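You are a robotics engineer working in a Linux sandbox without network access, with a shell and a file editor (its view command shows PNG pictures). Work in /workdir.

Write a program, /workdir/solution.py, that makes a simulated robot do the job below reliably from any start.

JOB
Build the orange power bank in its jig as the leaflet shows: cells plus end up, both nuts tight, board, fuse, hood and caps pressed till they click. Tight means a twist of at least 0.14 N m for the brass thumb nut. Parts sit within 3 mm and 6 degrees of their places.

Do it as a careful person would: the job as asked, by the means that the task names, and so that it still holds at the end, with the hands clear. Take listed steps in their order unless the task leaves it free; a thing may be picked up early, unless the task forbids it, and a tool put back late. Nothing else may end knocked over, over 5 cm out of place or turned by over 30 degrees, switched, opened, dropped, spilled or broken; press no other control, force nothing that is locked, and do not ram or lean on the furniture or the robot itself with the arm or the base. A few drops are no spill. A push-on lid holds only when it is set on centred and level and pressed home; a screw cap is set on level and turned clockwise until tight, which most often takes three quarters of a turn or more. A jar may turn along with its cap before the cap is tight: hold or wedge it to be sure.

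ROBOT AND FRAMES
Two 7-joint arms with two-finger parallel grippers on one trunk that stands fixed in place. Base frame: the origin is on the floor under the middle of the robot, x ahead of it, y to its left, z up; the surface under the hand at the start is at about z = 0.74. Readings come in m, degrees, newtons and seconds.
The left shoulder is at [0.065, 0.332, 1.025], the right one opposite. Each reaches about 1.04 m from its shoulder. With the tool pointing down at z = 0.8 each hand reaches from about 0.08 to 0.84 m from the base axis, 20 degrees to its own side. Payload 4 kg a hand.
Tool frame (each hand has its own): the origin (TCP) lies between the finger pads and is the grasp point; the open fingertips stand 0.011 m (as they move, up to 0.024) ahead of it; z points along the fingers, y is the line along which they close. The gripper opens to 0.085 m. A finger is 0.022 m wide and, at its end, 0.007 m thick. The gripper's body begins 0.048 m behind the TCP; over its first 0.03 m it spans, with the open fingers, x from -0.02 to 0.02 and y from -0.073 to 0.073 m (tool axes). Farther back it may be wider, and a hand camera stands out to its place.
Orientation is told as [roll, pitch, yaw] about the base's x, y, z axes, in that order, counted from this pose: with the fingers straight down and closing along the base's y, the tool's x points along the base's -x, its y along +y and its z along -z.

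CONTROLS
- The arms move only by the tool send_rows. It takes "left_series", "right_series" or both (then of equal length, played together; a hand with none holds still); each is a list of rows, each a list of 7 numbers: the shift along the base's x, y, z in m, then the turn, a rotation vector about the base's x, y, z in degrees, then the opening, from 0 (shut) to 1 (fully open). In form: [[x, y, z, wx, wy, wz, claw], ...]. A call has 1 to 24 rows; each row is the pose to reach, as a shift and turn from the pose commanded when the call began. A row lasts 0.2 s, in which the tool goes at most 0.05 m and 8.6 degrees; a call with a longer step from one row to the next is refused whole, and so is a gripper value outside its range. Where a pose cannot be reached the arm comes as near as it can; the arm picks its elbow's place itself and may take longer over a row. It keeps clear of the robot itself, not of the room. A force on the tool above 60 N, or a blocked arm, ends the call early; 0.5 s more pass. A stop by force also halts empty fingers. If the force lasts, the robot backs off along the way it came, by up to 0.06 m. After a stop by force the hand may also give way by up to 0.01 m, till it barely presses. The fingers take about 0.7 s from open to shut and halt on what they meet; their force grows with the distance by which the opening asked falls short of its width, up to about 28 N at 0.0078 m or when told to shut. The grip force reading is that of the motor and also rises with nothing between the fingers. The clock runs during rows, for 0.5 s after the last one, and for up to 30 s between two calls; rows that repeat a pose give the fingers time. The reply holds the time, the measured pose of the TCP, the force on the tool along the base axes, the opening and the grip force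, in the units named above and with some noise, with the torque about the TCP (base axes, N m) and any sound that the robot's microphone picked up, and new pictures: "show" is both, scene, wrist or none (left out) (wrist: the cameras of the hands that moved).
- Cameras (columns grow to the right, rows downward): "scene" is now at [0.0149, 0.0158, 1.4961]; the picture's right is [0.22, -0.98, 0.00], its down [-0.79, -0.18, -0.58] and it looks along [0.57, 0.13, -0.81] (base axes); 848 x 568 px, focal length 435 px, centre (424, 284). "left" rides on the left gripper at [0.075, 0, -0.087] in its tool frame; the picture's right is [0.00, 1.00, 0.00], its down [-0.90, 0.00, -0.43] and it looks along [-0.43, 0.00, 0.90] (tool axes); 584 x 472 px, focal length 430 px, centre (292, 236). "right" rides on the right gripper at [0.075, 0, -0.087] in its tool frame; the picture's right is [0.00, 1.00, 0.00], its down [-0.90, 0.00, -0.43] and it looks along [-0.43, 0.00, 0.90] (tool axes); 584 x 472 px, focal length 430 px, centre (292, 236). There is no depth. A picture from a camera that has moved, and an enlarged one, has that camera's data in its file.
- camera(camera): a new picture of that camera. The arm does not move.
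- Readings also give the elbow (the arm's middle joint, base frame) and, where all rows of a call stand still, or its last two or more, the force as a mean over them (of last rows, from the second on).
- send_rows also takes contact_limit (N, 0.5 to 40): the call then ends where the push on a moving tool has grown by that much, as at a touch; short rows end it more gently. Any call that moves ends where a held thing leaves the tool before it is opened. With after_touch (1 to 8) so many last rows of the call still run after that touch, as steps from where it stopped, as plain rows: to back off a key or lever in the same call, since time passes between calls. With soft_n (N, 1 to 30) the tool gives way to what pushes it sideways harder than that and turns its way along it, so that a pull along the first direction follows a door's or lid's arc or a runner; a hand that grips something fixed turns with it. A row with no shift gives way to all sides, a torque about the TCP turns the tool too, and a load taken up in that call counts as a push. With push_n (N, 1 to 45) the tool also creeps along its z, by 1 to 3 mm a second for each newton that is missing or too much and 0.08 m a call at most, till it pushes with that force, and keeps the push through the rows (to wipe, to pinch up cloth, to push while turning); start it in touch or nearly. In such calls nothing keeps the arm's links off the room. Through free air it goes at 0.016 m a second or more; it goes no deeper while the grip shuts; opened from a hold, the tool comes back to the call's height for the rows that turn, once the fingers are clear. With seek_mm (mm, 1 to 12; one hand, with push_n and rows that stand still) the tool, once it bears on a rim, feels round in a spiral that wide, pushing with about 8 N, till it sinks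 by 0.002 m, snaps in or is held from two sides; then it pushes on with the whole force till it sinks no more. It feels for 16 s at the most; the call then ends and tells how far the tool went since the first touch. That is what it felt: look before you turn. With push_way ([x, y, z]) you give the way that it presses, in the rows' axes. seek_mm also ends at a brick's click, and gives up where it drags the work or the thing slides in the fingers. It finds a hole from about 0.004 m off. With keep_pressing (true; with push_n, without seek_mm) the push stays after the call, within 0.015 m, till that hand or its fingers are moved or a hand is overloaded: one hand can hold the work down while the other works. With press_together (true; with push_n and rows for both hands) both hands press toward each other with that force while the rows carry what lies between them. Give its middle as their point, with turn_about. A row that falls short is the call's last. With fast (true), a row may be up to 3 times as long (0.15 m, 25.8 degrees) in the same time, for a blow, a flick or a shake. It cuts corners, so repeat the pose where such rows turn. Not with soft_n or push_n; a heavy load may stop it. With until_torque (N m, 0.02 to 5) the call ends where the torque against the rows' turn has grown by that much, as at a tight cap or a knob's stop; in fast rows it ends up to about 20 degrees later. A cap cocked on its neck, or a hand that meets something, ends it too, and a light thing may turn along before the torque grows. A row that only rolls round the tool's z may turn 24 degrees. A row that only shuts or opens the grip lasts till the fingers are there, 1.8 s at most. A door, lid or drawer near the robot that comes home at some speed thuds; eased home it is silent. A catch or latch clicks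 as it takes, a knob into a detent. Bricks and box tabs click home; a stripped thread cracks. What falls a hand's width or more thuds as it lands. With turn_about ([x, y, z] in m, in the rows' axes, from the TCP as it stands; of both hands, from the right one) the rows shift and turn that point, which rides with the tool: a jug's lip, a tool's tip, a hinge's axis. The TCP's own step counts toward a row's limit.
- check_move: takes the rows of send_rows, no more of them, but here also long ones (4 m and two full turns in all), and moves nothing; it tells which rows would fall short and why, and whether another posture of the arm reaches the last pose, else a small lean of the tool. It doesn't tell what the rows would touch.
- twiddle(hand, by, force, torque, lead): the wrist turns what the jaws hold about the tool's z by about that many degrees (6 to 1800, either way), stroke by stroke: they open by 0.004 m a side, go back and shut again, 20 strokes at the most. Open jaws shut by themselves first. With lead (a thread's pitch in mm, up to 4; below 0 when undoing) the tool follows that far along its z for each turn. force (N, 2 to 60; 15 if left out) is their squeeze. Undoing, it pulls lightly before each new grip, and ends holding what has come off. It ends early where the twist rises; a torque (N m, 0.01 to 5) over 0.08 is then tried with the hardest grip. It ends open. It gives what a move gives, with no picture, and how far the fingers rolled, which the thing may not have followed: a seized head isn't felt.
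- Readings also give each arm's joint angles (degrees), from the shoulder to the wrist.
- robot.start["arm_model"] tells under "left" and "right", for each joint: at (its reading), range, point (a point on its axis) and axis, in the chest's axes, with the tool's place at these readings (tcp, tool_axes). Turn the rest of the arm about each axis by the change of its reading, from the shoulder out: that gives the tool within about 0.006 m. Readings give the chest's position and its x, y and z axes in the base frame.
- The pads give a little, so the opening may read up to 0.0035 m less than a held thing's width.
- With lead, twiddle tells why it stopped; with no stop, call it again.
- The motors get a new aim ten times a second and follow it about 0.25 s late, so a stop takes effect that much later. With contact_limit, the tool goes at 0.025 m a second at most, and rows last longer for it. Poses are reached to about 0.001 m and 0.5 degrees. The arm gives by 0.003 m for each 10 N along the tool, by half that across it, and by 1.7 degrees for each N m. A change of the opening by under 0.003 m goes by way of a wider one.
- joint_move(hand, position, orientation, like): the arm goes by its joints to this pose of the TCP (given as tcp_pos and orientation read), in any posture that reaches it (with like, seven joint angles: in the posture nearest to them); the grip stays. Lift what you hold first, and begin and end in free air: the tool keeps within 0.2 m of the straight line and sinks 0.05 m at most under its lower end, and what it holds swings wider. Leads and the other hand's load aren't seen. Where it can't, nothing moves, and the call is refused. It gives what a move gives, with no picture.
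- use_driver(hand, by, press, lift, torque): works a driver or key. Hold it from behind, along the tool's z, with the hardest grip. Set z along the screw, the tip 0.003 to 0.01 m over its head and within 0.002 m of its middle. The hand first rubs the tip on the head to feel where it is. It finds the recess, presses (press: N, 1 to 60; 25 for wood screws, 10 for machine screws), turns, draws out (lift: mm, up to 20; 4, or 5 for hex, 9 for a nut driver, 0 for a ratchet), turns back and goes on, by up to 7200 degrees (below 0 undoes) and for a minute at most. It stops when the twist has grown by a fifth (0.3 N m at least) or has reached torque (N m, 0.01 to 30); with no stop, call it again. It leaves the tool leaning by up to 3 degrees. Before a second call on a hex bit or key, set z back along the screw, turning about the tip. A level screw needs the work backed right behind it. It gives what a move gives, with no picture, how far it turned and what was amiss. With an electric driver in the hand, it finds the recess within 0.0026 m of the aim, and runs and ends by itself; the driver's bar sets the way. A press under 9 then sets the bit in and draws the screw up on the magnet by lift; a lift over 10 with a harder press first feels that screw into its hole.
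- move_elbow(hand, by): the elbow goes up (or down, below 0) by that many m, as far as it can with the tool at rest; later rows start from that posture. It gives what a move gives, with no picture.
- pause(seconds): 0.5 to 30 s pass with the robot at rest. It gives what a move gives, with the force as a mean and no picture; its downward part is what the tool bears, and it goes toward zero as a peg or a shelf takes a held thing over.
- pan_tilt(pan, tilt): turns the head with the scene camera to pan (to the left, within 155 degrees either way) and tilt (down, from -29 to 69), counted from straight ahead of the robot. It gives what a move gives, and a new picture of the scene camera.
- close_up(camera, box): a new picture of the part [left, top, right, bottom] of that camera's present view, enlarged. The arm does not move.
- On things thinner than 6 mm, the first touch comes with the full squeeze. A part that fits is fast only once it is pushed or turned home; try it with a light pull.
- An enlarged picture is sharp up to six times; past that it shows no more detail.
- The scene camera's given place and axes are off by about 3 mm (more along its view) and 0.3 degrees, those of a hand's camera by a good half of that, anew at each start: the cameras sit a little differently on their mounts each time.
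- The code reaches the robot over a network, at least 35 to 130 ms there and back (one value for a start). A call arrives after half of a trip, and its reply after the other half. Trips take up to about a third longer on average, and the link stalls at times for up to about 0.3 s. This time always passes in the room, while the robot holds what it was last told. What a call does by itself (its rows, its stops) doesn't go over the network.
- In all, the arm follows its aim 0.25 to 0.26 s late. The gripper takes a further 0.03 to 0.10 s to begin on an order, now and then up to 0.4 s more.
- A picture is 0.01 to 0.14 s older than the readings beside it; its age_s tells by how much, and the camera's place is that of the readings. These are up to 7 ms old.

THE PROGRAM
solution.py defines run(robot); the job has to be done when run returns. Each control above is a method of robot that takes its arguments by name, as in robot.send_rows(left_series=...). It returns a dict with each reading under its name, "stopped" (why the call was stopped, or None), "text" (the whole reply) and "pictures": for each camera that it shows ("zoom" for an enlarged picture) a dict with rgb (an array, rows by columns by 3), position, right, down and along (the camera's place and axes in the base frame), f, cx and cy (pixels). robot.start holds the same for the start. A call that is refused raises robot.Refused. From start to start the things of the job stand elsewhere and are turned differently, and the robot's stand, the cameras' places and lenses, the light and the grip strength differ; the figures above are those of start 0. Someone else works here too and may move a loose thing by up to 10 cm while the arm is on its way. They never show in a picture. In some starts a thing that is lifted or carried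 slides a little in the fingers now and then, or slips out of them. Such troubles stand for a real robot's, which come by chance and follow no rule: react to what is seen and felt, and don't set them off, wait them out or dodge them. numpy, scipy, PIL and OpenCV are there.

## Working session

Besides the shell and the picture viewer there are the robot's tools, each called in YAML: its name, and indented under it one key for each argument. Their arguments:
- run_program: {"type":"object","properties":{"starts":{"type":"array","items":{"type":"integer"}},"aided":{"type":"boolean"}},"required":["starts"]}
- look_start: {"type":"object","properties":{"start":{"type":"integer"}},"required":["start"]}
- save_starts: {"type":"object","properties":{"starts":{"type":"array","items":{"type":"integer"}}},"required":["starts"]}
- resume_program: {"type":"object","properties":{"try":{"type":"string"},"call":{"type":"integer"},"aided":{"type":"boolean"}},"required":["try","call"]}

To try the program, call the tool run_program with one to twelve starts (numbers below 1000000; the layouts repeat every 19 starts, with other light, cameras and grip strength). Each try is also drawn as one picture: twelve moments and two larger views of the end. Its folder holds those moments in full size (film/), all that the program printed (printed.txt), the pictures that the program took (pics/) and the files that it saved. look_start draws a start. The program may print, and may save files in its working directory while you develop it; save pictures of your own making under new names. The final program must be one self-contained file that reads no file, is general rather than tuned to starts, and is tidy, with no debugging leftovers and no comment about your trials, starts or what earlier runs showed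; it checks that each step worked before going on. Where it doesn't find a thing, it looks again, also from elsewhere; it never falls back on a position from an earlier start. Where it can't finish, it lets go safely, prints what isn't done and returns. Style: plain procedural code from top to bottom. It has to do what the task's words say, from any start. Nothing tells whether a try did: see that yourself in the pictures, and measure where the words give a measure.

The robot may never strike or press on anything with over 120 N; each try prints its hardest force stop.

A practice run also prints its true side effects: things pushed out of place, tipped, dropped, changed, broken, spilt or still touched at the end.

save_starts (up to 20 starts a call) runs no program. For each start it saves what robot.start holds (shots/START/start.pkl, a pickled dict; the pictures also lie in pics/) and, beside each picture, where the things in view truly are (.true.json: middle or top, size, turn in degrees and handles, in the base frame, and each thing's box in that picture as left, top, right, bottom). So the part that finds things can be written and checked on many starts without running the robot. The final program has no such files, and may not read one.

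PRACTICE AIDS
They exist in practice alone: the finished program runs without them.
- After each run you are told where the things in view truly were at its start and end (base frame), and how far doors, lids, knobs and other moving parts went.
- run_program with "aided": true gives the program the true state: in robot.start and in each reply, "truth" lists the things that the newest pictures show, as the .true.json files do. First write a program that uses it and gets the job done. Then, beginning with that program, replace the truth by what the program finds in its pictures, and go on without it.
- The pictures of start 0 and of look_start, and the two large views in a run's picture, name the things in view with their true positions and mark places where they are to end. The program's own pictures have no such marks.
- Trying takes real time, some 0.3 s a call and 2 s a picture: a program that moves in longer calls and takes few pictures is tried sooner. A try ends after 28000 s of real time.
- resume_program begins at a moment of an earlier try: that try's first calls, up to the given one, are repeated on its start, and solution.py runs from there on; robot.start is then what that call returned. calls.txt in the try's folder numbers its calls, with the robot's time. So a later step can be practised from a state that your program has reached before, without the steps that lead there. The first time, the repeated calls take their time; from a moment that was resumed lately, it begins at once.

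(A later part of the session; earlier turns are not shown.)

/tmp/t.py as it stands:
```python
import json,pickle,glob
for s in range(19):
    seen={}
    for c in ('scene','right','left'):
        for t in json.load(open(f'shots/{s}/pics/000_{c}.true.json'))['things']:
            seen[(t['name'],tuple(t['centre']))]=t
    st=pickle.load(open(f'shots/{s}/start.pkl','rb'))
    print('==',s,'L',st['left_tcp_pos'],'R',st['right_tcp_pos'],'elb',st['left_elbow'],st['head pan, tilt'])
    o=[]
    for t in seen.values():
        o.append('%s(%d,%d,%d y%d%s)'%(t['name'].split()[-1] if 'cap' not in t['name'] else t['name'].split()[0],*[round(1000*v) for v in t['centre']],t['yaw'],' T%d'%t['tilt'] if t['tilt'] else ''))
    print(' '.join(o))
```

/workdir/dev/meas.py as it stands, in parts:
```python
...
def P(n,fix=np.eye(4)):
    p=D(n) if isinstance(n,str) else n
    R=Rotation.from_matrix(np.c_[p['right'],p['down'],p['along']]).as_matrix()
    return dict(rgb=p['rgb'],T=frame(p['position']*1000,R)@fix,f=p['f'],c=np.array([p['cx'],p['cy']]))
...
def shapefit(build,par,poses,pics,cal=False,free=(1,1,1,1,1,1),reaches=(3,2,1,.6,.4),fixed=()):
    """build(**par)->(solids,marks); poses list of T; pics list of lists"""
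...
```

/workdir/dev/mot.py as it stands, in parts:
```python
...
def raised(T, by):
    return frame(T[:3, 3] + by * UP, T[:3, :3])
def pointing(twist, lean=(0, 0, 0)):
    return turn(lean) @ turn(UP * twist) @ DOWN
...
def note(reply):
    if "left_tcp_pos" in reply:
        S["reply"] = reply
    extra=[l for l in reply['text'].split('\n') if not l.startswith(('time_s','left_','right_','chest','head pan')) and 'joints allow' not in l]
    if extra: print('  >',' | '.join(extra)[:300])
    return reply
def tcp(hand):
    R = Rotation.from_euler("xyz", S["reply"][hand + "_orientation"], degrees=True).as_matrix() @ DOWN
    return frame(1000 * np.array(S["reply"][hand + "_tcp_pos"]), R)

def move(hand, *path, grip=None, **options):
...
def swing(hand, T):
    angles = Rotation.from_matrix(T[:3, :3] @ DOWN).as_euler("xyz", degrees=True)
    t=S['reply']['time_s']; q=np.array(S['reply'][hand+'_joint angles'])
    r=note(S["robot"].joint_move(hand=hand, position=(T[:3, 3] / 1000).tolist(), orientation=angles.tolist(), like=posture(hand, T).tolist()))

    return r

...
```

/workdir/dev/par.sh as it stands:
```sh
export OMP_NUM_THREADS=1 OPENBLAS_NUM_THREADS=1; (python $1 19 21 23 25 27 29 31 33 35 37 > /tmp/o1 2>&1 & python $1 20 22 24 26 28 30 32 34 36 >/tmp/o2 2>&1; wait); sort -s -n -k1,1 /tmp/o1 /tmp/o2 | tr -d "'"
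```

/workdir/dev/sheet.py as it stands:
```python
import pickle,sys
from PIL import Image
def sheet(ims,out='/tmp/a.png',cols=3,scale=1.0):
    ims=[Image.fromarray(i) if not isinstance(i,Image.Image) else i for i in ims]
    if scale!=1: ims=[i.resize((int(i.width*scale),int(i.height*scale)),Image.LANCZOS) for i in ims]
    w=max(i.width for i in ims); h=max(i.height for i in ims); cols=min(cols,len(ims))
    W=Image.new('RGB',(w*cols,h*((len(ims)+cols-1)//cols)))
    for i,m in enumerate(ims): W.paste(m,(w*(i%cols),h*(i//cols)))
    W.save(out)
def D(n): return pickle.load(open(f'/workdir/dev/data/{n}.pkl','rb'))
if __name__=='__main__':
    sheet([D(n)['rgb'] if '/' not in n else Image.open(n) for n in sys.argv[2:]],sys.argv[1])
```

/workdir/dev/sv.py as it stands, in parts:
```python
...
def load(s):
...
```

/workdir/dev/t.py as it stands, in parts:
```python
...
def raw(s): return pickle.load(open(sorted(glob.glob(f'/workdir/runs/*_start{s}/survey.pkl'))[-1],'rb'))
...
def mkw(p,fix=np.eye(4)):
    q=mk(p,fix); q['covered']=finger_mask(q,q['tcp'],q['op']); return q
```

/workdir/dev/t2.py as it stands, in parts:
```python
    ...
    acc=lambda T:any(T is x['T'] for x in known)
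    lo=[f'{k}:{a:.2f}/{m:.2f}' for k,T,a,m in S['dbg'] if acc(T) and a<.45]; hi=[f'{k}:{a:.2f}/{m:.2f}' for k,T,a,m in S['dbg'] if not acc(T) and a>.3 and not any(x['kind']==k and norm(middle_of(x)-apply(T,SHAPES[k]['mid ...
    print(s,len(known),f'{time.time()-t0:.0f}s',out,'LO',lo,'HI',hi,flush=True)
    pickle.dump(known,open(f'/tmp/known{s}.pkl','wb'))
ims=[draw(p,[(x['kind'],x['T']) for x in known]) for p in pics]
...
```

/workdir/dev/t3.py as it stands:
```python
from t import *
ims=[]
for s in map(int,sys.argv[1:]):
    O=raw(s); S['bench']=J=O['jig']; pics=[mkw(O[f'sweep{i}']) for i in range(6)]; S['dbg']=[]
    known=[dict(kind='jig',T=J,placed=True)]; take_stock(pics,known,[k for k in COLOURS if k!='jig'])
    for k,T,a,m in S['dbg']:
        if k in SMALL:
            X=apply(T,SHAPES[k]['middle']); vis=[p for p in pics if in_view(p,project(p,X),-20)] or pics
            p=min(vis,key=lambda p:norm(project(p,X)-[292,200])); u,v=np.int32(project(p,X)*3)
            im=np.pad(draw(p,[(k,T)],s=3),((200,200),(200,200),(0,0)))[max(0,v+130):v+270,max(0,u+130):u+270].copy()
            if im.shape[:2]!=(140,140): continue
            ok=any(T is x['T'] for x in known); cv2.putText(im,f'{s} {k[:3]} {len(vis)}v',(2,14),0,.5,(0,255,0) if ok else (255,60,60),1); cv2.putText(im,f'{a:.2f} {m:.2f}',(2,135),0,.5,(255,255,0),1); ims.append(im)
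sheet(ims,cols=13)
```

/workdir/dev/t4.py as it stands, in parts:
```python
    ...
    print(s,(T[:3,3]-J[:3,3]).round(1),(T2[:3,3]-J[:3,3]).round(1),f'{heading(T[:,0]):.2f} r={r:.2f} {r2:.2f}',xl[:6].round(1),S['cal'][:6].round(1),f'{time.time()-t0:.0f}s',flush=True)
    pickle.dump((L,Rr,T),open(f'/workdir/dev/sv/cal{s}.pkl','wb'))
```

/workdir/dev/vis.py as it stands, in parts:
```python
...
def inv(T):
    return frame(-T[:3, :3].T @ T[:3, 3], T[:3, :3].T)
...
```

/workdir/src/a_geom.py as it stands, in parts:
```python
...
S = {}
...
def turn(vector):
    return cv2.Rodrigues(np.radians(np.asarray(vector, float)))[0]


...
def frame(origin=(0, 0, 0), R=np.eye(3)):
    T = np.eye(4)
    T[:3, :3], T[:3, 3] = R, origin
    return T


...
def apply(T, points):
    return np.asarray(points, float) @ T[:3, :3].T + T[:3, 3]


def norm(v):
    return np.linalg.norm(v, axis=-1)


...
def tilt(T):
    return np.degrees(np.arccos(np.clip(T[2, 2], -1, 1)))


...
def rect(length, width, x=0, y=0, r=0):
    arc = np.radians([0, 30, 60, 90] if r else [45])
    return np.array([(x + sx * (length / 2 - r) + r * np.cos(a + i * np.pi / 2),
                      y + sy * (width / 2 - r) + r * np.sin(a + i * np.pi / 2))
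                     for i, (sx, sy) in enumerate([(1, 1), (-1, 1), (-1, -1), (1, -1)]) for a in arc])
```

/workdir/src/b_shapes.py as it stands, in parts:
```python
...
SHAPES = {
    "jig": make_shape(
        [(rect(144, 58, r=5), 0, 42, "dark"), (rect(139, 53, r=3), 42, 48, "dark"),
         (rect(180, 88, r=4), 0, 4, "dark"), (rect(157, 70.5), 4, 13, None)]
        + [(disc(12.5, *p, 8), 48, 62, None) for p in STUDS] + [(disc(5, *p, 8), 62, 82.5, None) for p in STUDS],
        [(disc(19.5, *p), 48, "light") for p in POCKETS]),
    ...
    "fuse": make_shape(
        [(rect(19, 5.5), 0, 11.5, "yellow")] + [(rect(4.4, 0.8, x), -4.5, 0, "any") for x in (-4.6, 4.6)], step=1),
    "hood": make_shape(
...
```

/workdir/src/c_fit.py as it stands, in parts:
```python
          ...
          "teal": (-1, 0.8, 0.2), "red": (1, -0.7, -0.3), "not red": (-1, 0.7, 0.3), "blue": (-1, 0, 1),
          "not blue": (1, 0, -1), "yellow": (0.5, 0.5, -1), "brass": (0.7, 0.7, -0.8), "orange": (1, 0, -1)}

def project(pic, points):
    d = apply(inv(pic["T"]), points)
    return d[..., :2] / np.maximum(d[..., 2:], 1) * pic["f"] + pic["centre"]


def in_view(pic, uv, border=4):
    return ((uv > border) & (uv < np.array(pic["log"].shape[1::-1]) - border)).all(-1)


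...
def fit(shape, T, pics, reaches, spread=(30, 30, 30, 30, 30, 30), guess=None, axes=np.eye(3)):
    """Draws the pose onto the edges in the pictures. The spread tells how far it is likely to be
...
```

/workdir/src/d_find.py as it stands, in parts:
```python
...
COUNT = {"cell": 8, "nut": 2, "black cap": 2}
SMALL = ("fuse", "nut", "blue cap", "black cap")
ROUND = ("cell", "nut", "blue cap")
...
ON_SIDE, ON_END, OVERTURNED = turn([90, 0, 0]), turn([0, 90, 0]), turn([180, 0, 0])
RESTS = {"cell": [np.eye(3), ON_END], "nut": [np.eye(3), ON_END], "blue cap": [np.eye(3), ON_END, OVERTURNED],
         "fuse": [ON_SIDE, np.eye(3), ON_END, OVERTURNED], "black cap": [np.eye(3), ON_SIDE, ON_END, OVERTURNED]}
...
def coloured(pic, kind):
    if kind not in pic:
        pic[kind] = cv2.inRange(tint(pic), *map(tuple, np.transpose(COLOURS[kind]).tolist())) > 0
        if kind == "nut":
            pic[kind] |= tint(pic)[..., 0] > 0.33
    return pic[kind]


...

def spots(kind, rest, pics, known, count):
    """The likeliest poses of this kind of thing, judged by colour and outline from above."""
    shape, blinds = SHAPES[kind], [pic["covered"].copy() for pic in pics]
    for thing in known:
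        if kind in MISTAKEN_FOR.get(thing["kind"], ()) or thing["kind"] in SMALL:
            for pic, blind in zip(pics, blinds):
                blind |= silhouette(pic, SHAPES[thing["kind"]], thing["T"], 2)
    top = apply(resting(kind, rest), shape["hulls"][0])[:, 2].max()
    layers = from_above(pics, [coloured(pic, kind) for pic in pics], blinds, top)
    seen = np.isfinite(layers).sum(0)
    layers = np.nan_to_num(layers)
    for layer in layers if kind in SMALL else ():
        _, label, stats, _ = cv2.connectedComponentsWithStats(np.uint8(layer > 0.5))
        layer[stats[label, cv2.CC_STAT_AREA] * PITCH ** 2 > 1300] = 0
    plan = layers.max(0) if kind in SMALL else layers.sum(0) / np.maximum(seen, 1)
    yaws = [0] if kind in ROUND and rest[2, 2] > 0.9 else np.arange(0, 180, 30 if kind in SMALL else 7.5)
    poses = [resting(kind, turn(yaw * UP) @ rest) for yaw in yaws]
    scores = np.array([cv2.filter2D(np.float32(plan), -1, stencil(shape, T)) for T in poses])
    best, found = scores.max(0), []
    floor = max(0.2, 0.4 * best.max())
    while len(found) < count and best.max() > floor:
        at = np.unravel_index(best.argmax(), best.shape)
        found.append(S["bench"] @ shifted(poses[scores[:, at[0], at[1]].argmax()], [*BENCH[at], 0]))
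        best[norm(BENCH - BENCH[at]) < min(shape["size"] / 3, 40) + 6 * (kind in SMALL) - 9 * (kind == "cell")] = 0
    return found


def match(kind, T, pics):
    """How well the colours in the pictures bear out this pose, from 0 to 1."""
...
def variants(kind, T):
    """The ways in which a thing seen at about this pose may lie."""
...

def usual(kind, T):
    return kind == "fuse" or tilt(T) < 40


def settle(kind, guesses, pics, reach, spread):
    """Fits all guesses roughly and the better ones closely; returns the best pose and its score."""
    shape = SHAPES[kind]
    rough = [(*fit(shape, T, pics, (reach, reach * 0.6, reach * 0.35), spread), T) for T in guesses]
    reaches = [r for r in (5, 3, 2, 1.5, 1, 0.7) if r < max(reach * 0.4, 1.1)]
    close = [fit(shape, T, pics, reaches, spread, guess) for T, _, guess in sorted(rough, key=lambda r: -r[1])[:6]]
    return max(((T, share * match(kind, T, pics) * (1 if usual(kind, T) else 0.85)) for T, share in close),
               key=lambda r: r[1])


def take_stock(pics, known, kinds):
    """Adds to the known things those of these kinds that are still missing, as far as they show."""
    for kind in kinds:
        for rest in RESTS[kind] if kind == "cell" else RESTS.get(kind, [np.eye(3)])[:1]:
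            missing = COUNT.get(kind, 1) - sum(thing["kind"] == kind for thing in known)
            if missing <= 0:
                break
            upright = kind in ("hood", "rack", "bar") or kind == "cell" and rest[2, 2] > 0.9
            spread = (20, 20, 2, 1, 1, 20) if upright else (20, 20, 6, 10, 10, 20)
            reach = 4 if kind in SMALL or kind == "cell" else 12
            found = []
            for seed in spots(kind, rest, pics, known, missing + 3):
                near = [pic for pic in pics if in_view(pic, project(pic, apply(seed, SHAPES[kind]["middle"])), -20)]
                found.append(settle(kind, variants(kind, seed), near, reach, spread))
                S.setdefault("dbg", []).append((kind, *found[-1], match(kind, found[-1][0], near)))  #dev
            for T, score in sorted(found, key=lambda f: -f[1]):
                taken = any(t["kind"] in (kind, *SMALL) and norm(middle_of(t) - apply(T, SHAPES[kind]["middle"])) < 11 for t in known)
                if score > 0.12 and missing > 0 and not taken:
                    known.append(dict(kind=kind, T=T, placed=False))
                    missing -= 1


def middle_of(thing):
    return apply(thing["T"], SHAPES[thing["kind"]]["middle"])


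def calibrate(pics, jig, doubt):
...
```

```bash
cd /workdir/dev; sed -i "s/pics=\[mkw(O\[f'sweep{i}'\]) for i in range(6)\]/L=pickle.load(open(f'sv\/cal{s}.pkl','rb'))[0]; pics=[mkw(O[f'sweep{i}'],L) for i in range(6)]/" t2.py t3.py; sed -i "s/a<.45/a<.3 and k!='cell' or acc(T) and a<.2/; s/a>.3 and not any/a>.25 and k in SMALL and not any/; s/x\['kind'\]==k and norm(middle_of(x)-apply/norm(middle_of(x)-apply/" t2.py; bash par.sh t2.py | sed 's/ dyaw=-\?0//g'
```

```text
19 20 15s [nut d=2 tilt 13/0, nut d=168 tilt 90/0, fuse MISSING] LO [] HI []
20 21 15s [nut d=1 tilt 16/0] LO [] HI []
21 21 15s [nut d=92 tilt 2/0, fuse d=430 dyaw=-81 tilt 85/90] LO [spacer:0.28/0.39, fuse:0.29/0.66] HI [black cap:0.35/0.62]
22 21 16s [nut d=169 tilt 86/0, fuse d=172 dyaw=69 tilt 95/90, blue cap d=2 tilt 12/0] LO [spacer:0.26/0.38, fuse:0.19/0.49] HI []
23 21 13s [nut d=138 tilt 91/0, fuse d=141 dyaw=75 tilt 97/90] LO [] HI []
24 21 11s [nut d=1 tilt 17/0, nut d=204 tilt 17/0, fuse d=356 dyaw=-79 tilt 96/90] LO [fuse:0.21/0.46] HI [nut:0.41/0.56]
25 21 15s [nut d=3 tilt 13/0] LO [spacer:0.26/0.32] HI []
26 21 11s [nut d=1 tilt 10/0, nut d=77 tilt 101/0, fuse d=78 dyaw=40 tilt 89/90, blue cap d=10 tilt 4/0] LO [fuse:0.25/0.59] HI [nut:0.29/0.52]
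27 21 17s [nut d=6 tilt 19/0, nut d=6 tilt 15/0, fuse d=2 dyaw=-1 tilt 103/90, blue cap d=6 tilt 14/90] LO [] HI []
28 20 13s [nut d=87 tilt 4/0, fuse MISSING] LO [spacer:0.22/0.33] HI [black cap:0.28/0.61]
29 21 14s [nut d=1 tilt 15/0, nut d=7 tilt 17/0, blue cap d=2 tilt 14/0] LO [] HI []
30 21 16s [nut d=4 tilt 6/0, nut d=2 tilt 14/0, blue cap d=2 tilt 11/0] LO [rack:0.14/0.55] HI [nut:0.29/0.64, nut:0.27/0.63]
31 21 11s [nut d=2 tilt 14/0, fuse d=2 dyaw=-3 tilt 99/90] LO [spacer:0.19/0.29] HI []
32 21 13s [nut d=1 tilt 106/0, nut d=5 tilt 15/0, fuse d=3 tilt 1/21] LO [] HI []
33 21 16s [cell d=4 tilt 2/0, nut d=6 tilt 9/0, nut d=145 tilt 91/0, fuse d=148 dyaw=-82 tilt 87/90, black cap d=6 dyaw=-6 tilt 12/0] LO [cell:0.18/0.45, rack:0.13/0.53, spacer:0.17/0.26, fuse:0.22/0.53] HI [black cap:0.34/0.66]
34 21 10s [nut d=3 tilt 10/0, blue cap d=1 tilt 15/0] LO [] HI []
35 21 15s [fuse d=1 dyaw=5 tilt 18/90, blue cap d=1 tilt 15/0] LO [] HI []
36 21 15s [nut d=89 tilt 4/0, fuse d=161 dyaw=-85 tilt 93/90, blue cap d=2 tilt 12/0] LO [nut:0.26/0.56, fuse:0.22/0.50] HI [nut:0.25/0.36, black cap:0.27/0.53]
37 21 13s [nut d=1 tilt 15/0, fuse d=4 dyaw=6 tilt 110/90] LO [] HI []
```

```bash
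cd /workdir/src; python - <<'E'
s=open('d_find.py').read()
a=s.index('def usual('); b=s.index('def middle_of')
s=s[:a]+'''def settle(kind, guesses, pics, reach, spread):
    """Fits all guesses roughly and the better ones closely; returns the best pose and its score."""
    shape, results = SHAPES[kind], []
    rough = [(*fit(shape, T, pics, (reach, reach * 0.6, reach * 0.35), spread), T) for T in guesses]
    reaches = [r for r in (5, 3, 2, 1.5, 1, 0.7) if r < max(reach * 0.4, 1.1)]
    for T, _, guess in sorted(rough, key=lambda r: -r[1])[:6]:
        T, share = fit(shape, T, pics, reaches, spread, guess)
        usual = tilt(T) > 60 if kind == "fuse" else tilt(T) < 40
        results.append((T, share * match(kind, T, pics) ** (1 if kind in SMALL else 0.5) * (1 if usual else 0.88)))
    return max(results, key=lambda r: r[1])


def missing(kind):
    return COUNT.get(kind, 1) - sum(thing["kind"] == kind for thing in S["things"])


def take_stock(pics):
    """Adds the things that are still missing to the known ones, as far as the pictures show them."""
    searches = [[(kind, np.eye(3))] for kind in ("hood", "cell", "rack", "bar", "plate", "board", "spacer")]
    for search in searches + [[("cell", ON_END)], [(kind, RESTS[kind][0]) for kind in SMALL]]:
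        found = []
        for kind, rest in search:
            stands = kind in ("hood", "cell", "rack", "bar") and rest[2, 2] > 0.9
            spread = (20, 20, 2, 1, 1, 20) if stands else (20, 20, 5, 6, 6, 20)
            for seed in spots(kind, rest, pics, missing(kind) + 3) if missing(kind) else ():
                near = [pic for pic in pics if in_view(pic, project(pic, apply(seed, SHAPES[kind]["middle"])), -20)]
                T, score = settle(kind, variants(kind, seed), near, 4 if kind in SMALL + ROUND else 12, spread)
                found.append(dict(kind=kind, T=T, score=score, placed=False))
                S.setdefault("dbg", []).append((kind, T, score, match(kind, T, near)))  #dev
        for new in sorted(found, key=lambda thing: -thing["score"]):
            taken = [norm(middle_of(new) - middle_of(t)) < 12 for t in S["things"] if t["kind"] in SMALL + ROUND]
            if new["score"] > 0.2 and missing(new["kind"]) and not any(taken):
                S["things"].append(new)


'''+s[b:]
s=s.replace("def spots(kind, rest, pics, known, count)","def spots(kind, rest, pics, count)").replace("for thing in known:",'for thing in S["things"]:')
open('d_find.py','w').write(s)
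s=open('b_shapes.py').read().replace('"brass"','"yellow"'); open('b_shapes.py','w').write(s)
s=open('c_fit.py').read().replace(' "brass": (0.7, 0.7, -0.8),',''); open('c_fit.py','w').write(s)
E
cd ../dev; sed -i "s/known=\[dict(kind='jig',T=J,placed=True)\]; take_stock(pics,known,\[k for k in COLOURS if k!='jig'\])/known=S['things']=[dict(kind='jig',T=J,placed=True)]; take_stock(pics)/" t2.py t3.py; sed -i "s/a<.3 and k!='cell' or acc(T) and a<.2/a<.35/" t2.py;  bash par.sh t2.py | sed 's/ dyaw=-\?0//g'
```

```text
19 20 14s [nut d=261 tilt 6/0] LO [] HI []
20 21 15s [] LO [] HI []
21 21 17s [nut d=2 tilt 9/0, nut d=1 tilt 9/0, fuse d=7 tilt 89/90] LO [] HI []
22 20 16s [nut d=169 tilt 86/0, fuse MISSING] LO [] HI [nut:0.38/0.66]
23 21 15s [nut d=4 tilt 6/0, nut d=1 tilt 9/0, fuse d=4 tilt 91/90] LO [nut:0.34/0.69] HI []
24 21 14s [nut d=204 tilt 4/0, fuse d=356 dyaw=-80 tilt 95/90] LO [fuse:0.21/0.47] HI []
25 21 20s [] LO [] HI []
26 21 17s [blue cap d=10 tilt 2/0] LO [] HI [nut:0.31/0.55]
27 21 16s [nut d=3 tilt 13/0, fuse d=2 dyaw=-1 tilt 100/90] LO [] HI []
28 19 16s [nut MISSING, nut MISSING, fuse d=5 dyaw=1 tilt 88/90] LO [] HI [black cap:0.28/0.59]
29 21 15s [nut d=1 tilt 10/0, nut d=5 tilt 9/0] LO [] HI []
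30 20 17s [] LO [] HI [black cap:0.33/0.61]
31 21 14s [nut d=2 tilt 8/0] LO [] HI []
32 21 15s [nut d=0 tilt 105/0, nut d=1 tilt 11/0, fuse d=3 dyaw=-1 tilt 1/21] LO [] HI []
33 20 15s [cell d=4 tilt 2/0, nut d=144 tilt 90/0, fuse d=146 dyaw=-61 tilt 92/90, black cap d=6 dyaw=19 tilt 3/0] LO [cell:0.28/0.45, spacer:0.32/0.26, fuse:0.21/0.54] HI [black cap:0.28/0.52, black cap:0.35/0.66]
34 21 12s [] LO [nut:0.23/0.58] HI []
35 21 16s [] LO [] HI []
36 20 17s [nut d=89 tilt 1/0, fuse d=2 dyaw=1 tilt 16/90] LO [] HI [black cap:0.26/0.54]
37 20 14s [nut d=114 tilt 11/0, nut d=1 tilt 11/0, fuse d=3 dyaw=-1 tilt 169/90] LO [] HI []
```

```bash
cd /workdir/dev; cat > t3.py <<'E'
from t import *
ims=[]
for s,name in ((19,'nut'),(28,'nut'),(36,'nut'),(37,'nut'),(22,'fuse'),(24,'fuse'),(33,'fuse'),(30,None)):
    O=raw(s); S['bench']=J=O['jig']; L=pickle.load(open(f'sv/cal{s}.pkl','rb'))[0]; pics=[mkw(O[f'sweep{i}'],L) for i in range(6)]
    known=pickle.load(open(f'/tmp/known{s}.pkl','rb'))
    for X in [np.array(t['centre'])*1000 for t in O['things'] if name and name in t['name']] or [apply(J,[320,20,5])]:
        if name and any(x['kind']==name and norm(middle_of(x)-X)<8 for x in known): continue
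        for p in pics:
            u,v=np.int32(project(p,X))
            if not in_view(p,np.array([u,v]),-10): continue
            m=coloured(p,name or 'black cap'); a=np.pad(p['rgb'],((50,50),(50,50),(0,0)))[v+25:v+75,u+25:u+75]; b=np.pad(np.dstack([m*255,m*255,p['covered']*255]).astype(np.uint8),((50,50),(50,50),(0,0)))[v+25:v+75,u+25:u+75]
            im=cv2.resize(np.r_[a,b],None,fx=2.6,fy=2.6); cv2.putText(im,f'{s}',(2,14),0,.5,(255,0,0),1); ims.append(im)
sheet(ims,cols=14)
E
python t3.py
```

```text
(no output)
```

View /tmp/a.png

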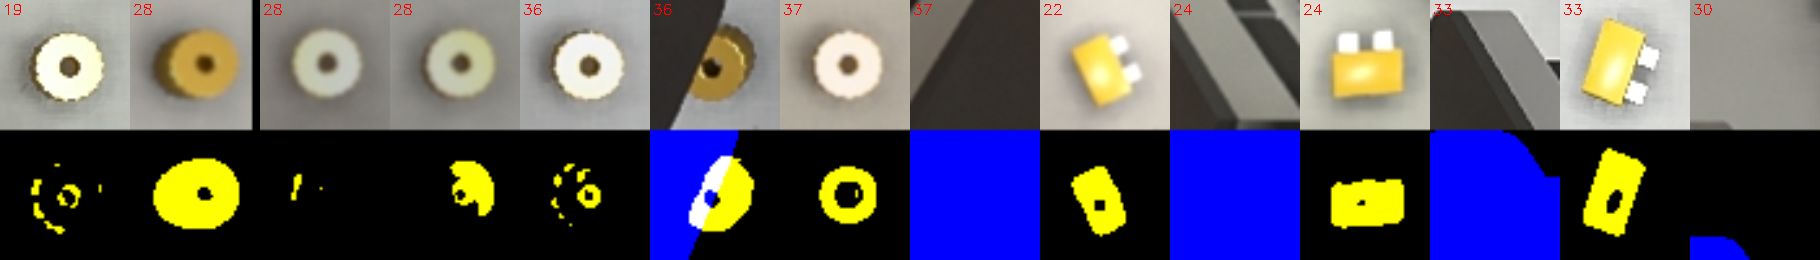

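```bash
cd /workdir/dev; cat > m7.py <<'E'
from meas import *
import t
O=t.raw(26); k=[k for k,x in enumerate(O['things']) if 'blue b' in x['name']][0]
O=t.raw(30); q=O['scene_zoom']; ps=[]
for n in ('sweep3','sweep4','scene'):
    p=dict(O[n]); p['rgb']=cv2.imdecode(p['rgb'],1); p['position']=np.array(p['position']); ps.append(P(p))
m,(T,),_=shapefit(lambda L,W,H:([(rect(L,W,r=3),0,H,'red')],[]),dict(L=120,W=60,H=8),[O['jig']@frame([338,-50,0],turn([0,0,72]))],[ps],reaches=(14,10,6,4,2,1),free=(1,1,0,0,0,1),fixed=('H',)); print(apply(inv(O['jig']),T[:3,3]))
E
python m7.py; cd ..; cat > solution.py <<'E'
import sys; sys.path.insert(0,'/workdir/dev')
from mot import *
np.set_printoptions(precision=2,suppress=True,linewidth=200)
def run(robot):
    S.update(robot=robot,reply=robot.start,grip=dict(left=85,right=85),wall=495,back=778,table=740)
    note(robot.joint_move(hand='right',position=[.3,-.42,1.02],orientation=[0,0,160],like=[-20,0,0,115,0,65,0]))
    move('left',frame([330,270,1030],tcp('left')[:3,:3]))
    swing('left',frame([400,330,900],pointing(180)))
    for lean in (0,20,45):
        R=pointing(180,[0,-lean,0]); a=np.radians(lean); sharp=24.3*np.cos(a)+11*np.sin(a); rnd=19.3*np.cos(a)+6*np.sin(a)+5
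        move('left',frame([430,330,740+sharp+8],R),grip=11); move('left',frame([430,330,740+sharp+5],R))
        r=move('left',frame([430,330,740+rnd-3],R),contact_limit=4); r=note(robot.pause(seconds=1))
        print(lean,tcp('left')[2,3]-740,'sharp',round(sharp,1),'round',round(rnd,1),r['left_force'],r['left_opening'])
        move('left',raised(tcp('left'),30))
    r=move('left',grip=0); print(r['left_opening'],r['left_grasp_force']); r=note(robot.pause(seconds=1)); print(r['left_opening'])
    T=frame([440,300,860],pointing(180)); move('left',T)
    for i in range(3): print(tcp('left')[:3,3]-T[:3,3]); note(robot.pause(seconds=.5))
    for i in range(4):
        move('left',T); a=tcp('left')[:3,3]-T[:3,3]; note(robot.pause(seconds=.5)); print(a,tcp('left')[:3,3]-T[:3,3])
E
```

```text
{'L': 118.25, 'W': 54.44, 'H': 8.0} med 0.177
 pose [ 484.52 -198.13  740.  ] [  0.     0.   -18.93]
[353.33 -55.88   0.  ]
```

run_program:
  starts: [19]
  aided: true

```text
start 19: the program ran to its end; ended at 49 s after 32 calls; force stops 0; side effects: none; picture: runs/026_start19/film.png
truly, at the start (base frame, m): teal cell middle [0.686, 0.39, 0.775], turned -130.0 degrees; teal cell middle [0.686, 0.35, 0.775], turned -93.0 degrees; teal cell middle [0.686, 0.31, 0.775], turned -56.0 degrees; teal cell middle [0.686, 0.27, 0.775], turned -19.0 degrees; teal cell middle [0.63, 0.439, 0.772], turned 158.0 degrees; teal cell middle [0.644, 0.35, 0.775], turned 55.0 degrees; teal cell middle [0.644, 0.31, 0.775], turned 92.0 degrees; teal cell middle [0.644, 0.27, 0.775], turned 129.0 degrees; white cell spacer middle [0.451, -0.019, 0.746], turned -84.0 degrees; red contact plate middle [0.399, 0.218, 0.748], turned -175.0 degrees; brass thumb nut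 middle [0.738, 0.125, 0.745], turned 82.0 degrees; brass thumb nut middle [0.642, -0.118, 0.745], turned -170.0 degrees; blue control board middle [0.564, 0.338, 0.757], turned -79.0 degrees; yellow fuse middle [0.477, -0.097, 0.743], turned -20.0 degrees; orange hood middle [0.682, -0.002, 0.771], turned -86.0 degrees; black dust cap middle [0.539, 0.001, 0.746], turned -174.0 degrees
truly, at the end (base frame, m): teal cell middle [0.686, 0.39, 0.775], turned -130.0 degrees; teal cell middle [0.686, 0.35, 0.775], turned -93.0 degrees; teal cell middle [0.686, 0.31, 0.775], turned -56.0 degrees; teal cell middle [0.686, 0.27, 0.775], turned -19.0 degrees; teal cell middle [0.63, 0.439, 0.772], turned 158.0 degrees; teal cell middle [0.644, 0.35, 0.775], turned 55.0 degrees; teal cell middle [0.644, 0.31, 0.775], turned 92.0 degrees; teal cell middle [0.644, 0.27, 0.775], turned 129.0 degrees; white cell spacer middle [0.451, -0.019, 0.746], turned -84.0 degrees; red contact plate middle [0.399, 0.218, 0.748], turned -175.0 degrees; brass thumb nut middle [0.738, 0.125, 0.745], turned 82.0 degrees; brass thumb nut middle [0.642, -0.118, 0.745], turned -170.0 degrees; blue control board middle [0.564, 0.338, 0.757], turned -79.0 degrees; yellow fuse middle [0.477, -0.097, 0.743], turned -20.0 degrees; orange hood middle [0.682, -0.002, 0.771], turned -86.0 degrees; black dust cap middle [0.539, 0.001, 0.746], turned -174.0 degrees
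  > stopped in row 1 (left hand): the force on the tool changed by as much as was asked; the commanded pose now lies on the row's line, as far along as the tool got
0 24.299999999999955 sharp 24.3 round 24.3 [0.2, 0.0, 0.1] 0.0105
  > stopped in row 1 (left hand): the force on the tool changed by as much as was asked; the commanded pose now lies on the row's line, as far along as the tool got
20 26.59999999999991 sharp 26.6 round 25.2 [0.0, 0.6, 1.3] 0.0105
  > left hand out of reach, approached as far as the arm can: row 1 (row 1: joint 4 at its end (1 is at the shoulder); short by 0.004 m and 3.0 degrees)
  > left hand out of reach, approached as far as the arm can: row 1 (row 1: joint 4 at its end (1 is at the shoulder); short by 0.007 m and 6.0 degrees)
  > left hand out of reach, approached as far as the arm can: row 1 (row 1: joint 4 at its end (1 is at the shoulder); short by 0.01 m and 6.0 degrees)
45 51.200000000000045 sharp 25.0 round 22.9 [0.2, -0.9, -0.5] 0.0105
0.0 19.3
0.0
[ 0.2 -0.6  3.6]
[ 0.6 -0.5  3.4]
[ 0.6 -0.5  3.5]
[0.3 0.3 0.1] [0.4 0.2 0.1]
[-0.6  0.  -1. ] [-0.5  0.1 -1. ]
[-0.3  0.1  0.1] [-0.4  0.1  0. ]
[-0.3 -0.2  0.1] [-0.1 -0.2  0.2]
```

```bash
cd /workdir; ls -la . src dev; wc -l src/*.py dev/*.py; cat src/a_geom.py src/b_shapes.py
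```

```text
.:
total 36
drwxr-xr-x  8 agent agent 4096 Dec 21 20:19 .
drwxr-xr-x 22 root  root  4096 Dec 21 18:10 ..
drwxr-xr-x  5 agent agent 4096 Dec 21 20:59 dev
drwxr-xr-x  2 agent agent 4096 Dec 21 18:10 pics
drwxr-xr-x 45 agent agent 4096 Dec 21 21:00 runs
drwxr-xr-x 21 agent agent 4096 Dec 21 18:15 shots
-rw-r--r--  1 agent agent 1403 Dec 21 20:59 solution.py
drwxr-xr-x  2 agent agent 4096 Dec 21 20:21 src
drwxr-xr-x  3 agent agent 4096 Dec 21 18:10 start0

dev:
total 140
drwxr-xr-x 5 agent agent 4096 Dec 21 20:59 .
drwxr-xr-x 8 agent agent 4096 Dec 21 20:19 ..
drwxr-xr-x 2 agent agent 4096 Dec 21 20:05 __pycache__
-rw-r--r-- 1 agent agent 4143 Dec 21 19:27 b2.py
-rw-r--r-- 1 agent agent 2927 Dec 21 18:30 base.py
-rw-r--r-- 1 agent agent  176 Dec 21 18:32 cal0.npy
drwxr-xr-x 2 agent agent 4096 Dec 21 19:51 data
-rw-r--r-- 1 agent agent  977 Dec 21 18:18 g.py
-rw-r--r-- 1 agent agent  656 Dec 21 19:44 k1.py
-rw-r--r-- 1 agent agent 1004 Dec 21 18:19 kin.py
-rw-r--r-- 1 agent agent  799 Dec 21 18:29 m1.py
-rw-r--r-- 1 agent agent 1797 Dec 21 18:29 m2.py
-rw-r--r-- 1 agent agent 2409 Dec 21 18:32 m3.py
-rw-r--r-- 1 agent agent 2474 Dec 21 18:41 m4.py
-rw-r--r-- 1 agent agent 3413 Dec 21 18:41 m5.py
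-rw-r--r-- 1 agent agent  621 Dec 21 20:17 m6.py
-rw-r--r-- 1 agent agent  522 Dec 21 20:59 m7.py
-rw-r--r-- 1 agent agent 2900 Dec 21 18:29 meas.py
-rw-r--r-- 1 agent agent 3788 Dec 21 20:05 mot.py
-rw-r--r-- 1 agent agent  211 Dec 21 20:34 par.sh
-rw-r--r-- 1 agent agent  692 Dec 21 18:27 sheet.py
-rw-r--r-- 1 agent agent 4383 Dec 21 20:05 survey.py
drwxr-xr-x 2 agent agent 4096 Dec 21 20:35 sv
-rw-r--r-- 1 agent agent  462 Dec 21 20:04 sv.py
-rw-r--r-- 1 agent agent 1870 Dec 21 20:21 t.py
-rw-r--r-- 1 agent agent 1071 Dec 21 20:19 t1.py
-rw-r--r-- 1 agent agent 1399 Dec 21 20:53 t2.py
-rw-r--r-- 1 agent agent 1016 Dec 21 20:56 t3.py
-rw-r--r-- 1 agent agent  796 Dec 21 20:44 t4.py
-rw-r--r-- 1 agent agent  857 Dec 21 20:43 t5.py
-rw-r--r-- 1 agent agent  510 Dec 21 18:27 tri.py
-rw-r--r-- 1 agent agent 6653 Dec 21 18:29 vis.py

src:
total 40
drwxr-xr-x 2 agent agent  4096 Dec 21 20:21 .
drwxr-xr-x 8 agent agent  4096 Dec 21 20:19 ..
-rw-r--r-- 1 agent agent  1945 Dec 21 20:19 a_geom.py
-rw-r--r-- 1 agent agent  4040 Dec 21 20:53 b_shapes.py
-rw-r--r-- 1 agent agent  2600 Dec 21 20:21 c2_grip.py
-rw-r--r-- 1 agent agent  5403 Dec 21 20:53 c_fit.py
-rw-r--r-- 1 agent agent 10430 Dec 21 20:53 d_find.py
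   76 src/a_geom.py
   71 src/b_shapes.py
   50 src/c2_grip.py
  105 src/c_fit.py
  191 src/d_find.py
   69 dev/b2.py
   55 dev/base.py
   19 dev/g.py
   12 dev/k1.py
   20 dev/kin.py
   10 dev/m1.py
   24 dev/m2.py
   34 dev/m3.py
   28 dev/m4.py
   50 dev/m5.py
   11 dev/m6.py
    7 dev/m7.py
   46 dev/meas.py
   78 dev/mot.py
   12 dev/sheet.py
   53 dev/survey.py
   11 dev/sv.py
   25 dev/t.py
   18 dev/t1.py
   20 dev/t2.py
   13 dev/t3.py
   10 dev/t4.py
   14 dev/t5.py
    8 dev/tri.py
  127 dev/vis.py
 1267 total
"""Build the orange power bank in its jig.

Lengths are in mm and angles in degrees. A pose is a 4 x 4 matrix. The jig and the parts have
their x axis along the long side, y toward the back and z up. The left hand does all the fitting;
the right hand fetches what lies too far off and turns upright what lies on its side.
"""
import cv2
import numpy as np
from scipy.optimize import least_squares
from scipy.spatial.transform import Rotation

S = {}
UP = np.array([0.0, 0, 1])
DOWN = np.diag([-1.0, 1, -1])


# ---------------------------------------------------------------- geometry

def turn(vector):
    return cv2.Rodrigues(np.radians(np.asarray(vector, float)))[0]


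def turn_between(A, B):
    return np.degrees(Rotation.from_matrix(B[:3, :3] @ A[:3, :3].T).as_rotvec())


def frame(origin=(0, 0, 0), R=np.eye(3)):
    T = np.eye(4)
    T[:3, :3], T[:3, 3] = R, origin
    return T


def spun(angle):
    return frame(R=turn(angle * UP))


def shifted(T, by):
    return frame(T[:3, 3] + by, T[:3, :3])


def inv(T):
    return frame(-T[:3, :3].T @ T[:3, 3], T[:3, :3].T)


def apply(T, points):
    return np.asarray(points, float) @ T[:3, :3].T + T[:3, 3]


def norm(v):
    return np.linalg.norm(v, axis=-1)


def unit(v):
    return v / (norm(v)[..., None] + 1e-12)


def heading(v):
    return np.degrees(np.arctan2(v[1], v[0]))


def tilt(T):
    return np.degrees(np.arccos(np.clip(T[2, 2], -1, 1)))


def disc(diameter, x=0, y=0, corners=24):
    a = np.arange(corners) * 2 * np.pi / corners
    return np.c_[x + diameter / 2 * np.cos(a), y + diameter / 2 * np.sin(a)]


def rect(length, width, x=0, y=0, r=0):
    arc = np.radians([0, 30, 60, 90] if r else [45])
    return np.array([(x + sx * (length / 2 - r) + r * np.cos(a + i * np.pi / 2),
                      y + sy * (width / 2 - r) + r * np.sin(a + i * np.pi / 2))
                     for i, (sx, sy) in enumerate([(1, 1), (-1, 1), (-1, -1), (1, -1)]) for a in arc])


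from a_geom import *  #dev
# ---------------------------------------------------------------- shapes

def make_shape(solids, marks=(), step=2.0):
    """A solid is (outline, bottom, top, shade that is stronger inside it than around it).
    A mark on a top face is (outline, height, shade that is stronger around it than inside)."""
    edges, hulls, planes = [], [], []

    def add_edge(a, b, face, other_face, outward, key, is_mark):
        n = max(1, round(norm(b - a) / step))
        for s in (np.arange(n) + 0.5) / n:
            edges.append((a + s * (b - a), unit(b - a), face, other_face, outward, key, is_mark, norm(b - a) / n))

    for outline, bottom, top, key in solids:
        low, high = (np.c_[outline, np.full(len(outline), z)] for z in (bottom, top))
        side = unit(np.cross(np.roll(low, -1, 0) - low, UP))
        hulls.append(np.r_[low, high])
        planes.append((np.r_[side, [UP, -UP]], np.r_[(side * low).sum(1), top, -bottom]))
        for i in range(len(low) if key else 0):
            add_edge(high[i - 1], high[i], side[i - 1], UP, side[i - 1] + UP, key, False)
            add_edge(low[i - 1], low[i], side[i - 1], -UP, side[i - 1] - UP, key, False)
            add_edge(low[i], high[i], side[i - 1], side[i], side[i - 1] + side[i], key, False)
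    for outline, z, key in marks:
        ring = np.c_[outline, np.full(len(outline), z)]
        for a, b in zip(ring, np.roll(ring, -1, 0)):
            add_edge(a, b, UP, -UP, np.cross(UP, b - a), key, True)
    names = "point", "tangent", "face", "other_face", "outward", "key", "is_mark", "length"
    shape = {name: np.array(column) for name, column in zip(names, zip(*edges))}
    corners = np.vstack(hulls)
    shape.update(solids=solids, marks=marks, hulls=hulls, planes=planes, corners=corners,
                 middle=(corners.min(0) + corners.max(0)) / 2, size=norm(np.ptp(corners, axis=0)))
    return shape


POCKETS = [(x, y) for y in (12, -12) for x in (-36, -12, 12, 36)]
STUDS = [(-57, 9), (57, 9)]
PEGS = [(-34, 8), (34, 8)]
PORTS = [(-24, -8), (24, -8)]

SHAPES = {
    "jig": make_shape(
        [(rect(144, 58, r=5), 0, 42, "dark"), (rect(139, 53, r=3), 42, 48, "dark"),
         (rect(180, 88, r=4), 0, 4, "dark"), (rect(157, 70.5), 4, 13, None)]
        + [(disc(12.5, *p, 8), 48, 62, None) for p in STUDS] + [(disc(5, *p, 8), 62, 82.5, None) for p in STUDS],
        [(disc(19.5, *p), 48, "light") for p in POCKETS]),
    "rack": make_shape([(rect(150, 74, r=4), 0, 20, "dark")], step=3),
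    "bar": make_shape([(rect(160, 26, r=3), 0, 11, "dark")], step=3),
    "cell": make_shape([(disc(18.3), 0, 64.5, "teal")], [(disc(14), 64.5, "teal")]),
    "spacer": make_shape(
        [(rect(132, 49, r=4), 0, 11, "light")],
        [(disc(19.5, *p), 11, "light") for p in POCKETS] + [(disc(6.4, *p), 11, "light") for p in STUDS]),
    "plate": make_shape(
        [(rect(132, 46, r=3), 0, 1.6, "red"), (rect(30, 14, 0, -7), 1.6, 9, "not red")]
        + [(disc(8, *p, 6), 1.6, 10, None) for p in PEGS] + [(disc(4, *p, 6), 10, 15.5, None) for p in PEGS],
        [(disc(6.4, *p), 1.6, "red") for p in STUDS]),
    "nut": make_shape([(disc(19.6), 0, 10, "yellow")], step=1.5),
    "board": make_shape(
        [(rect(84, 40, r=2), 0, 1.6, "blue"), (rect(23, 9, 0, 11), 1.6, 6.5, "not blue"),
         (rect(8, 8, 0, -8), 1.6, 6, "not blue"), (disc(4, 0, -8, 6), 6, 15, None)]
        + [(rect(14, 6.8, *p), 1.6, 16.6, "not blue") for p in PORTS],
        [(disc(5.2, *p), 1.6, "blue") for p in PEGS], 1.5),
    "fuse": make_shape(
        [(rect(19, 5.5), 0, 11.5, "yellow")] + [(rect(4.4, 0.8, x), -4.5, 0, "any") for x in (-4.6, 4.6)], step=1),
    "hood": make_shape(
        [(rect(144, 58, r=5), 0, 63, "orange")],
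        [(rect(12.6, 5.6, *p), 63, "light") for p in PORTS] + [(disc(8.5, 0, -8), 63, "light")]),
    "black cap": make_shape([(rect(19, 12, r=3), 0, 8, "dark"), (rect(11.6, 4.4), -4, 0, "dark")], step=1),
    "blue cap": make_shape([(disc(14), 0, 7.5, "blue"), (disc(7.2, corners=12), -3.8, 0, "blue")], step=1),
}
```

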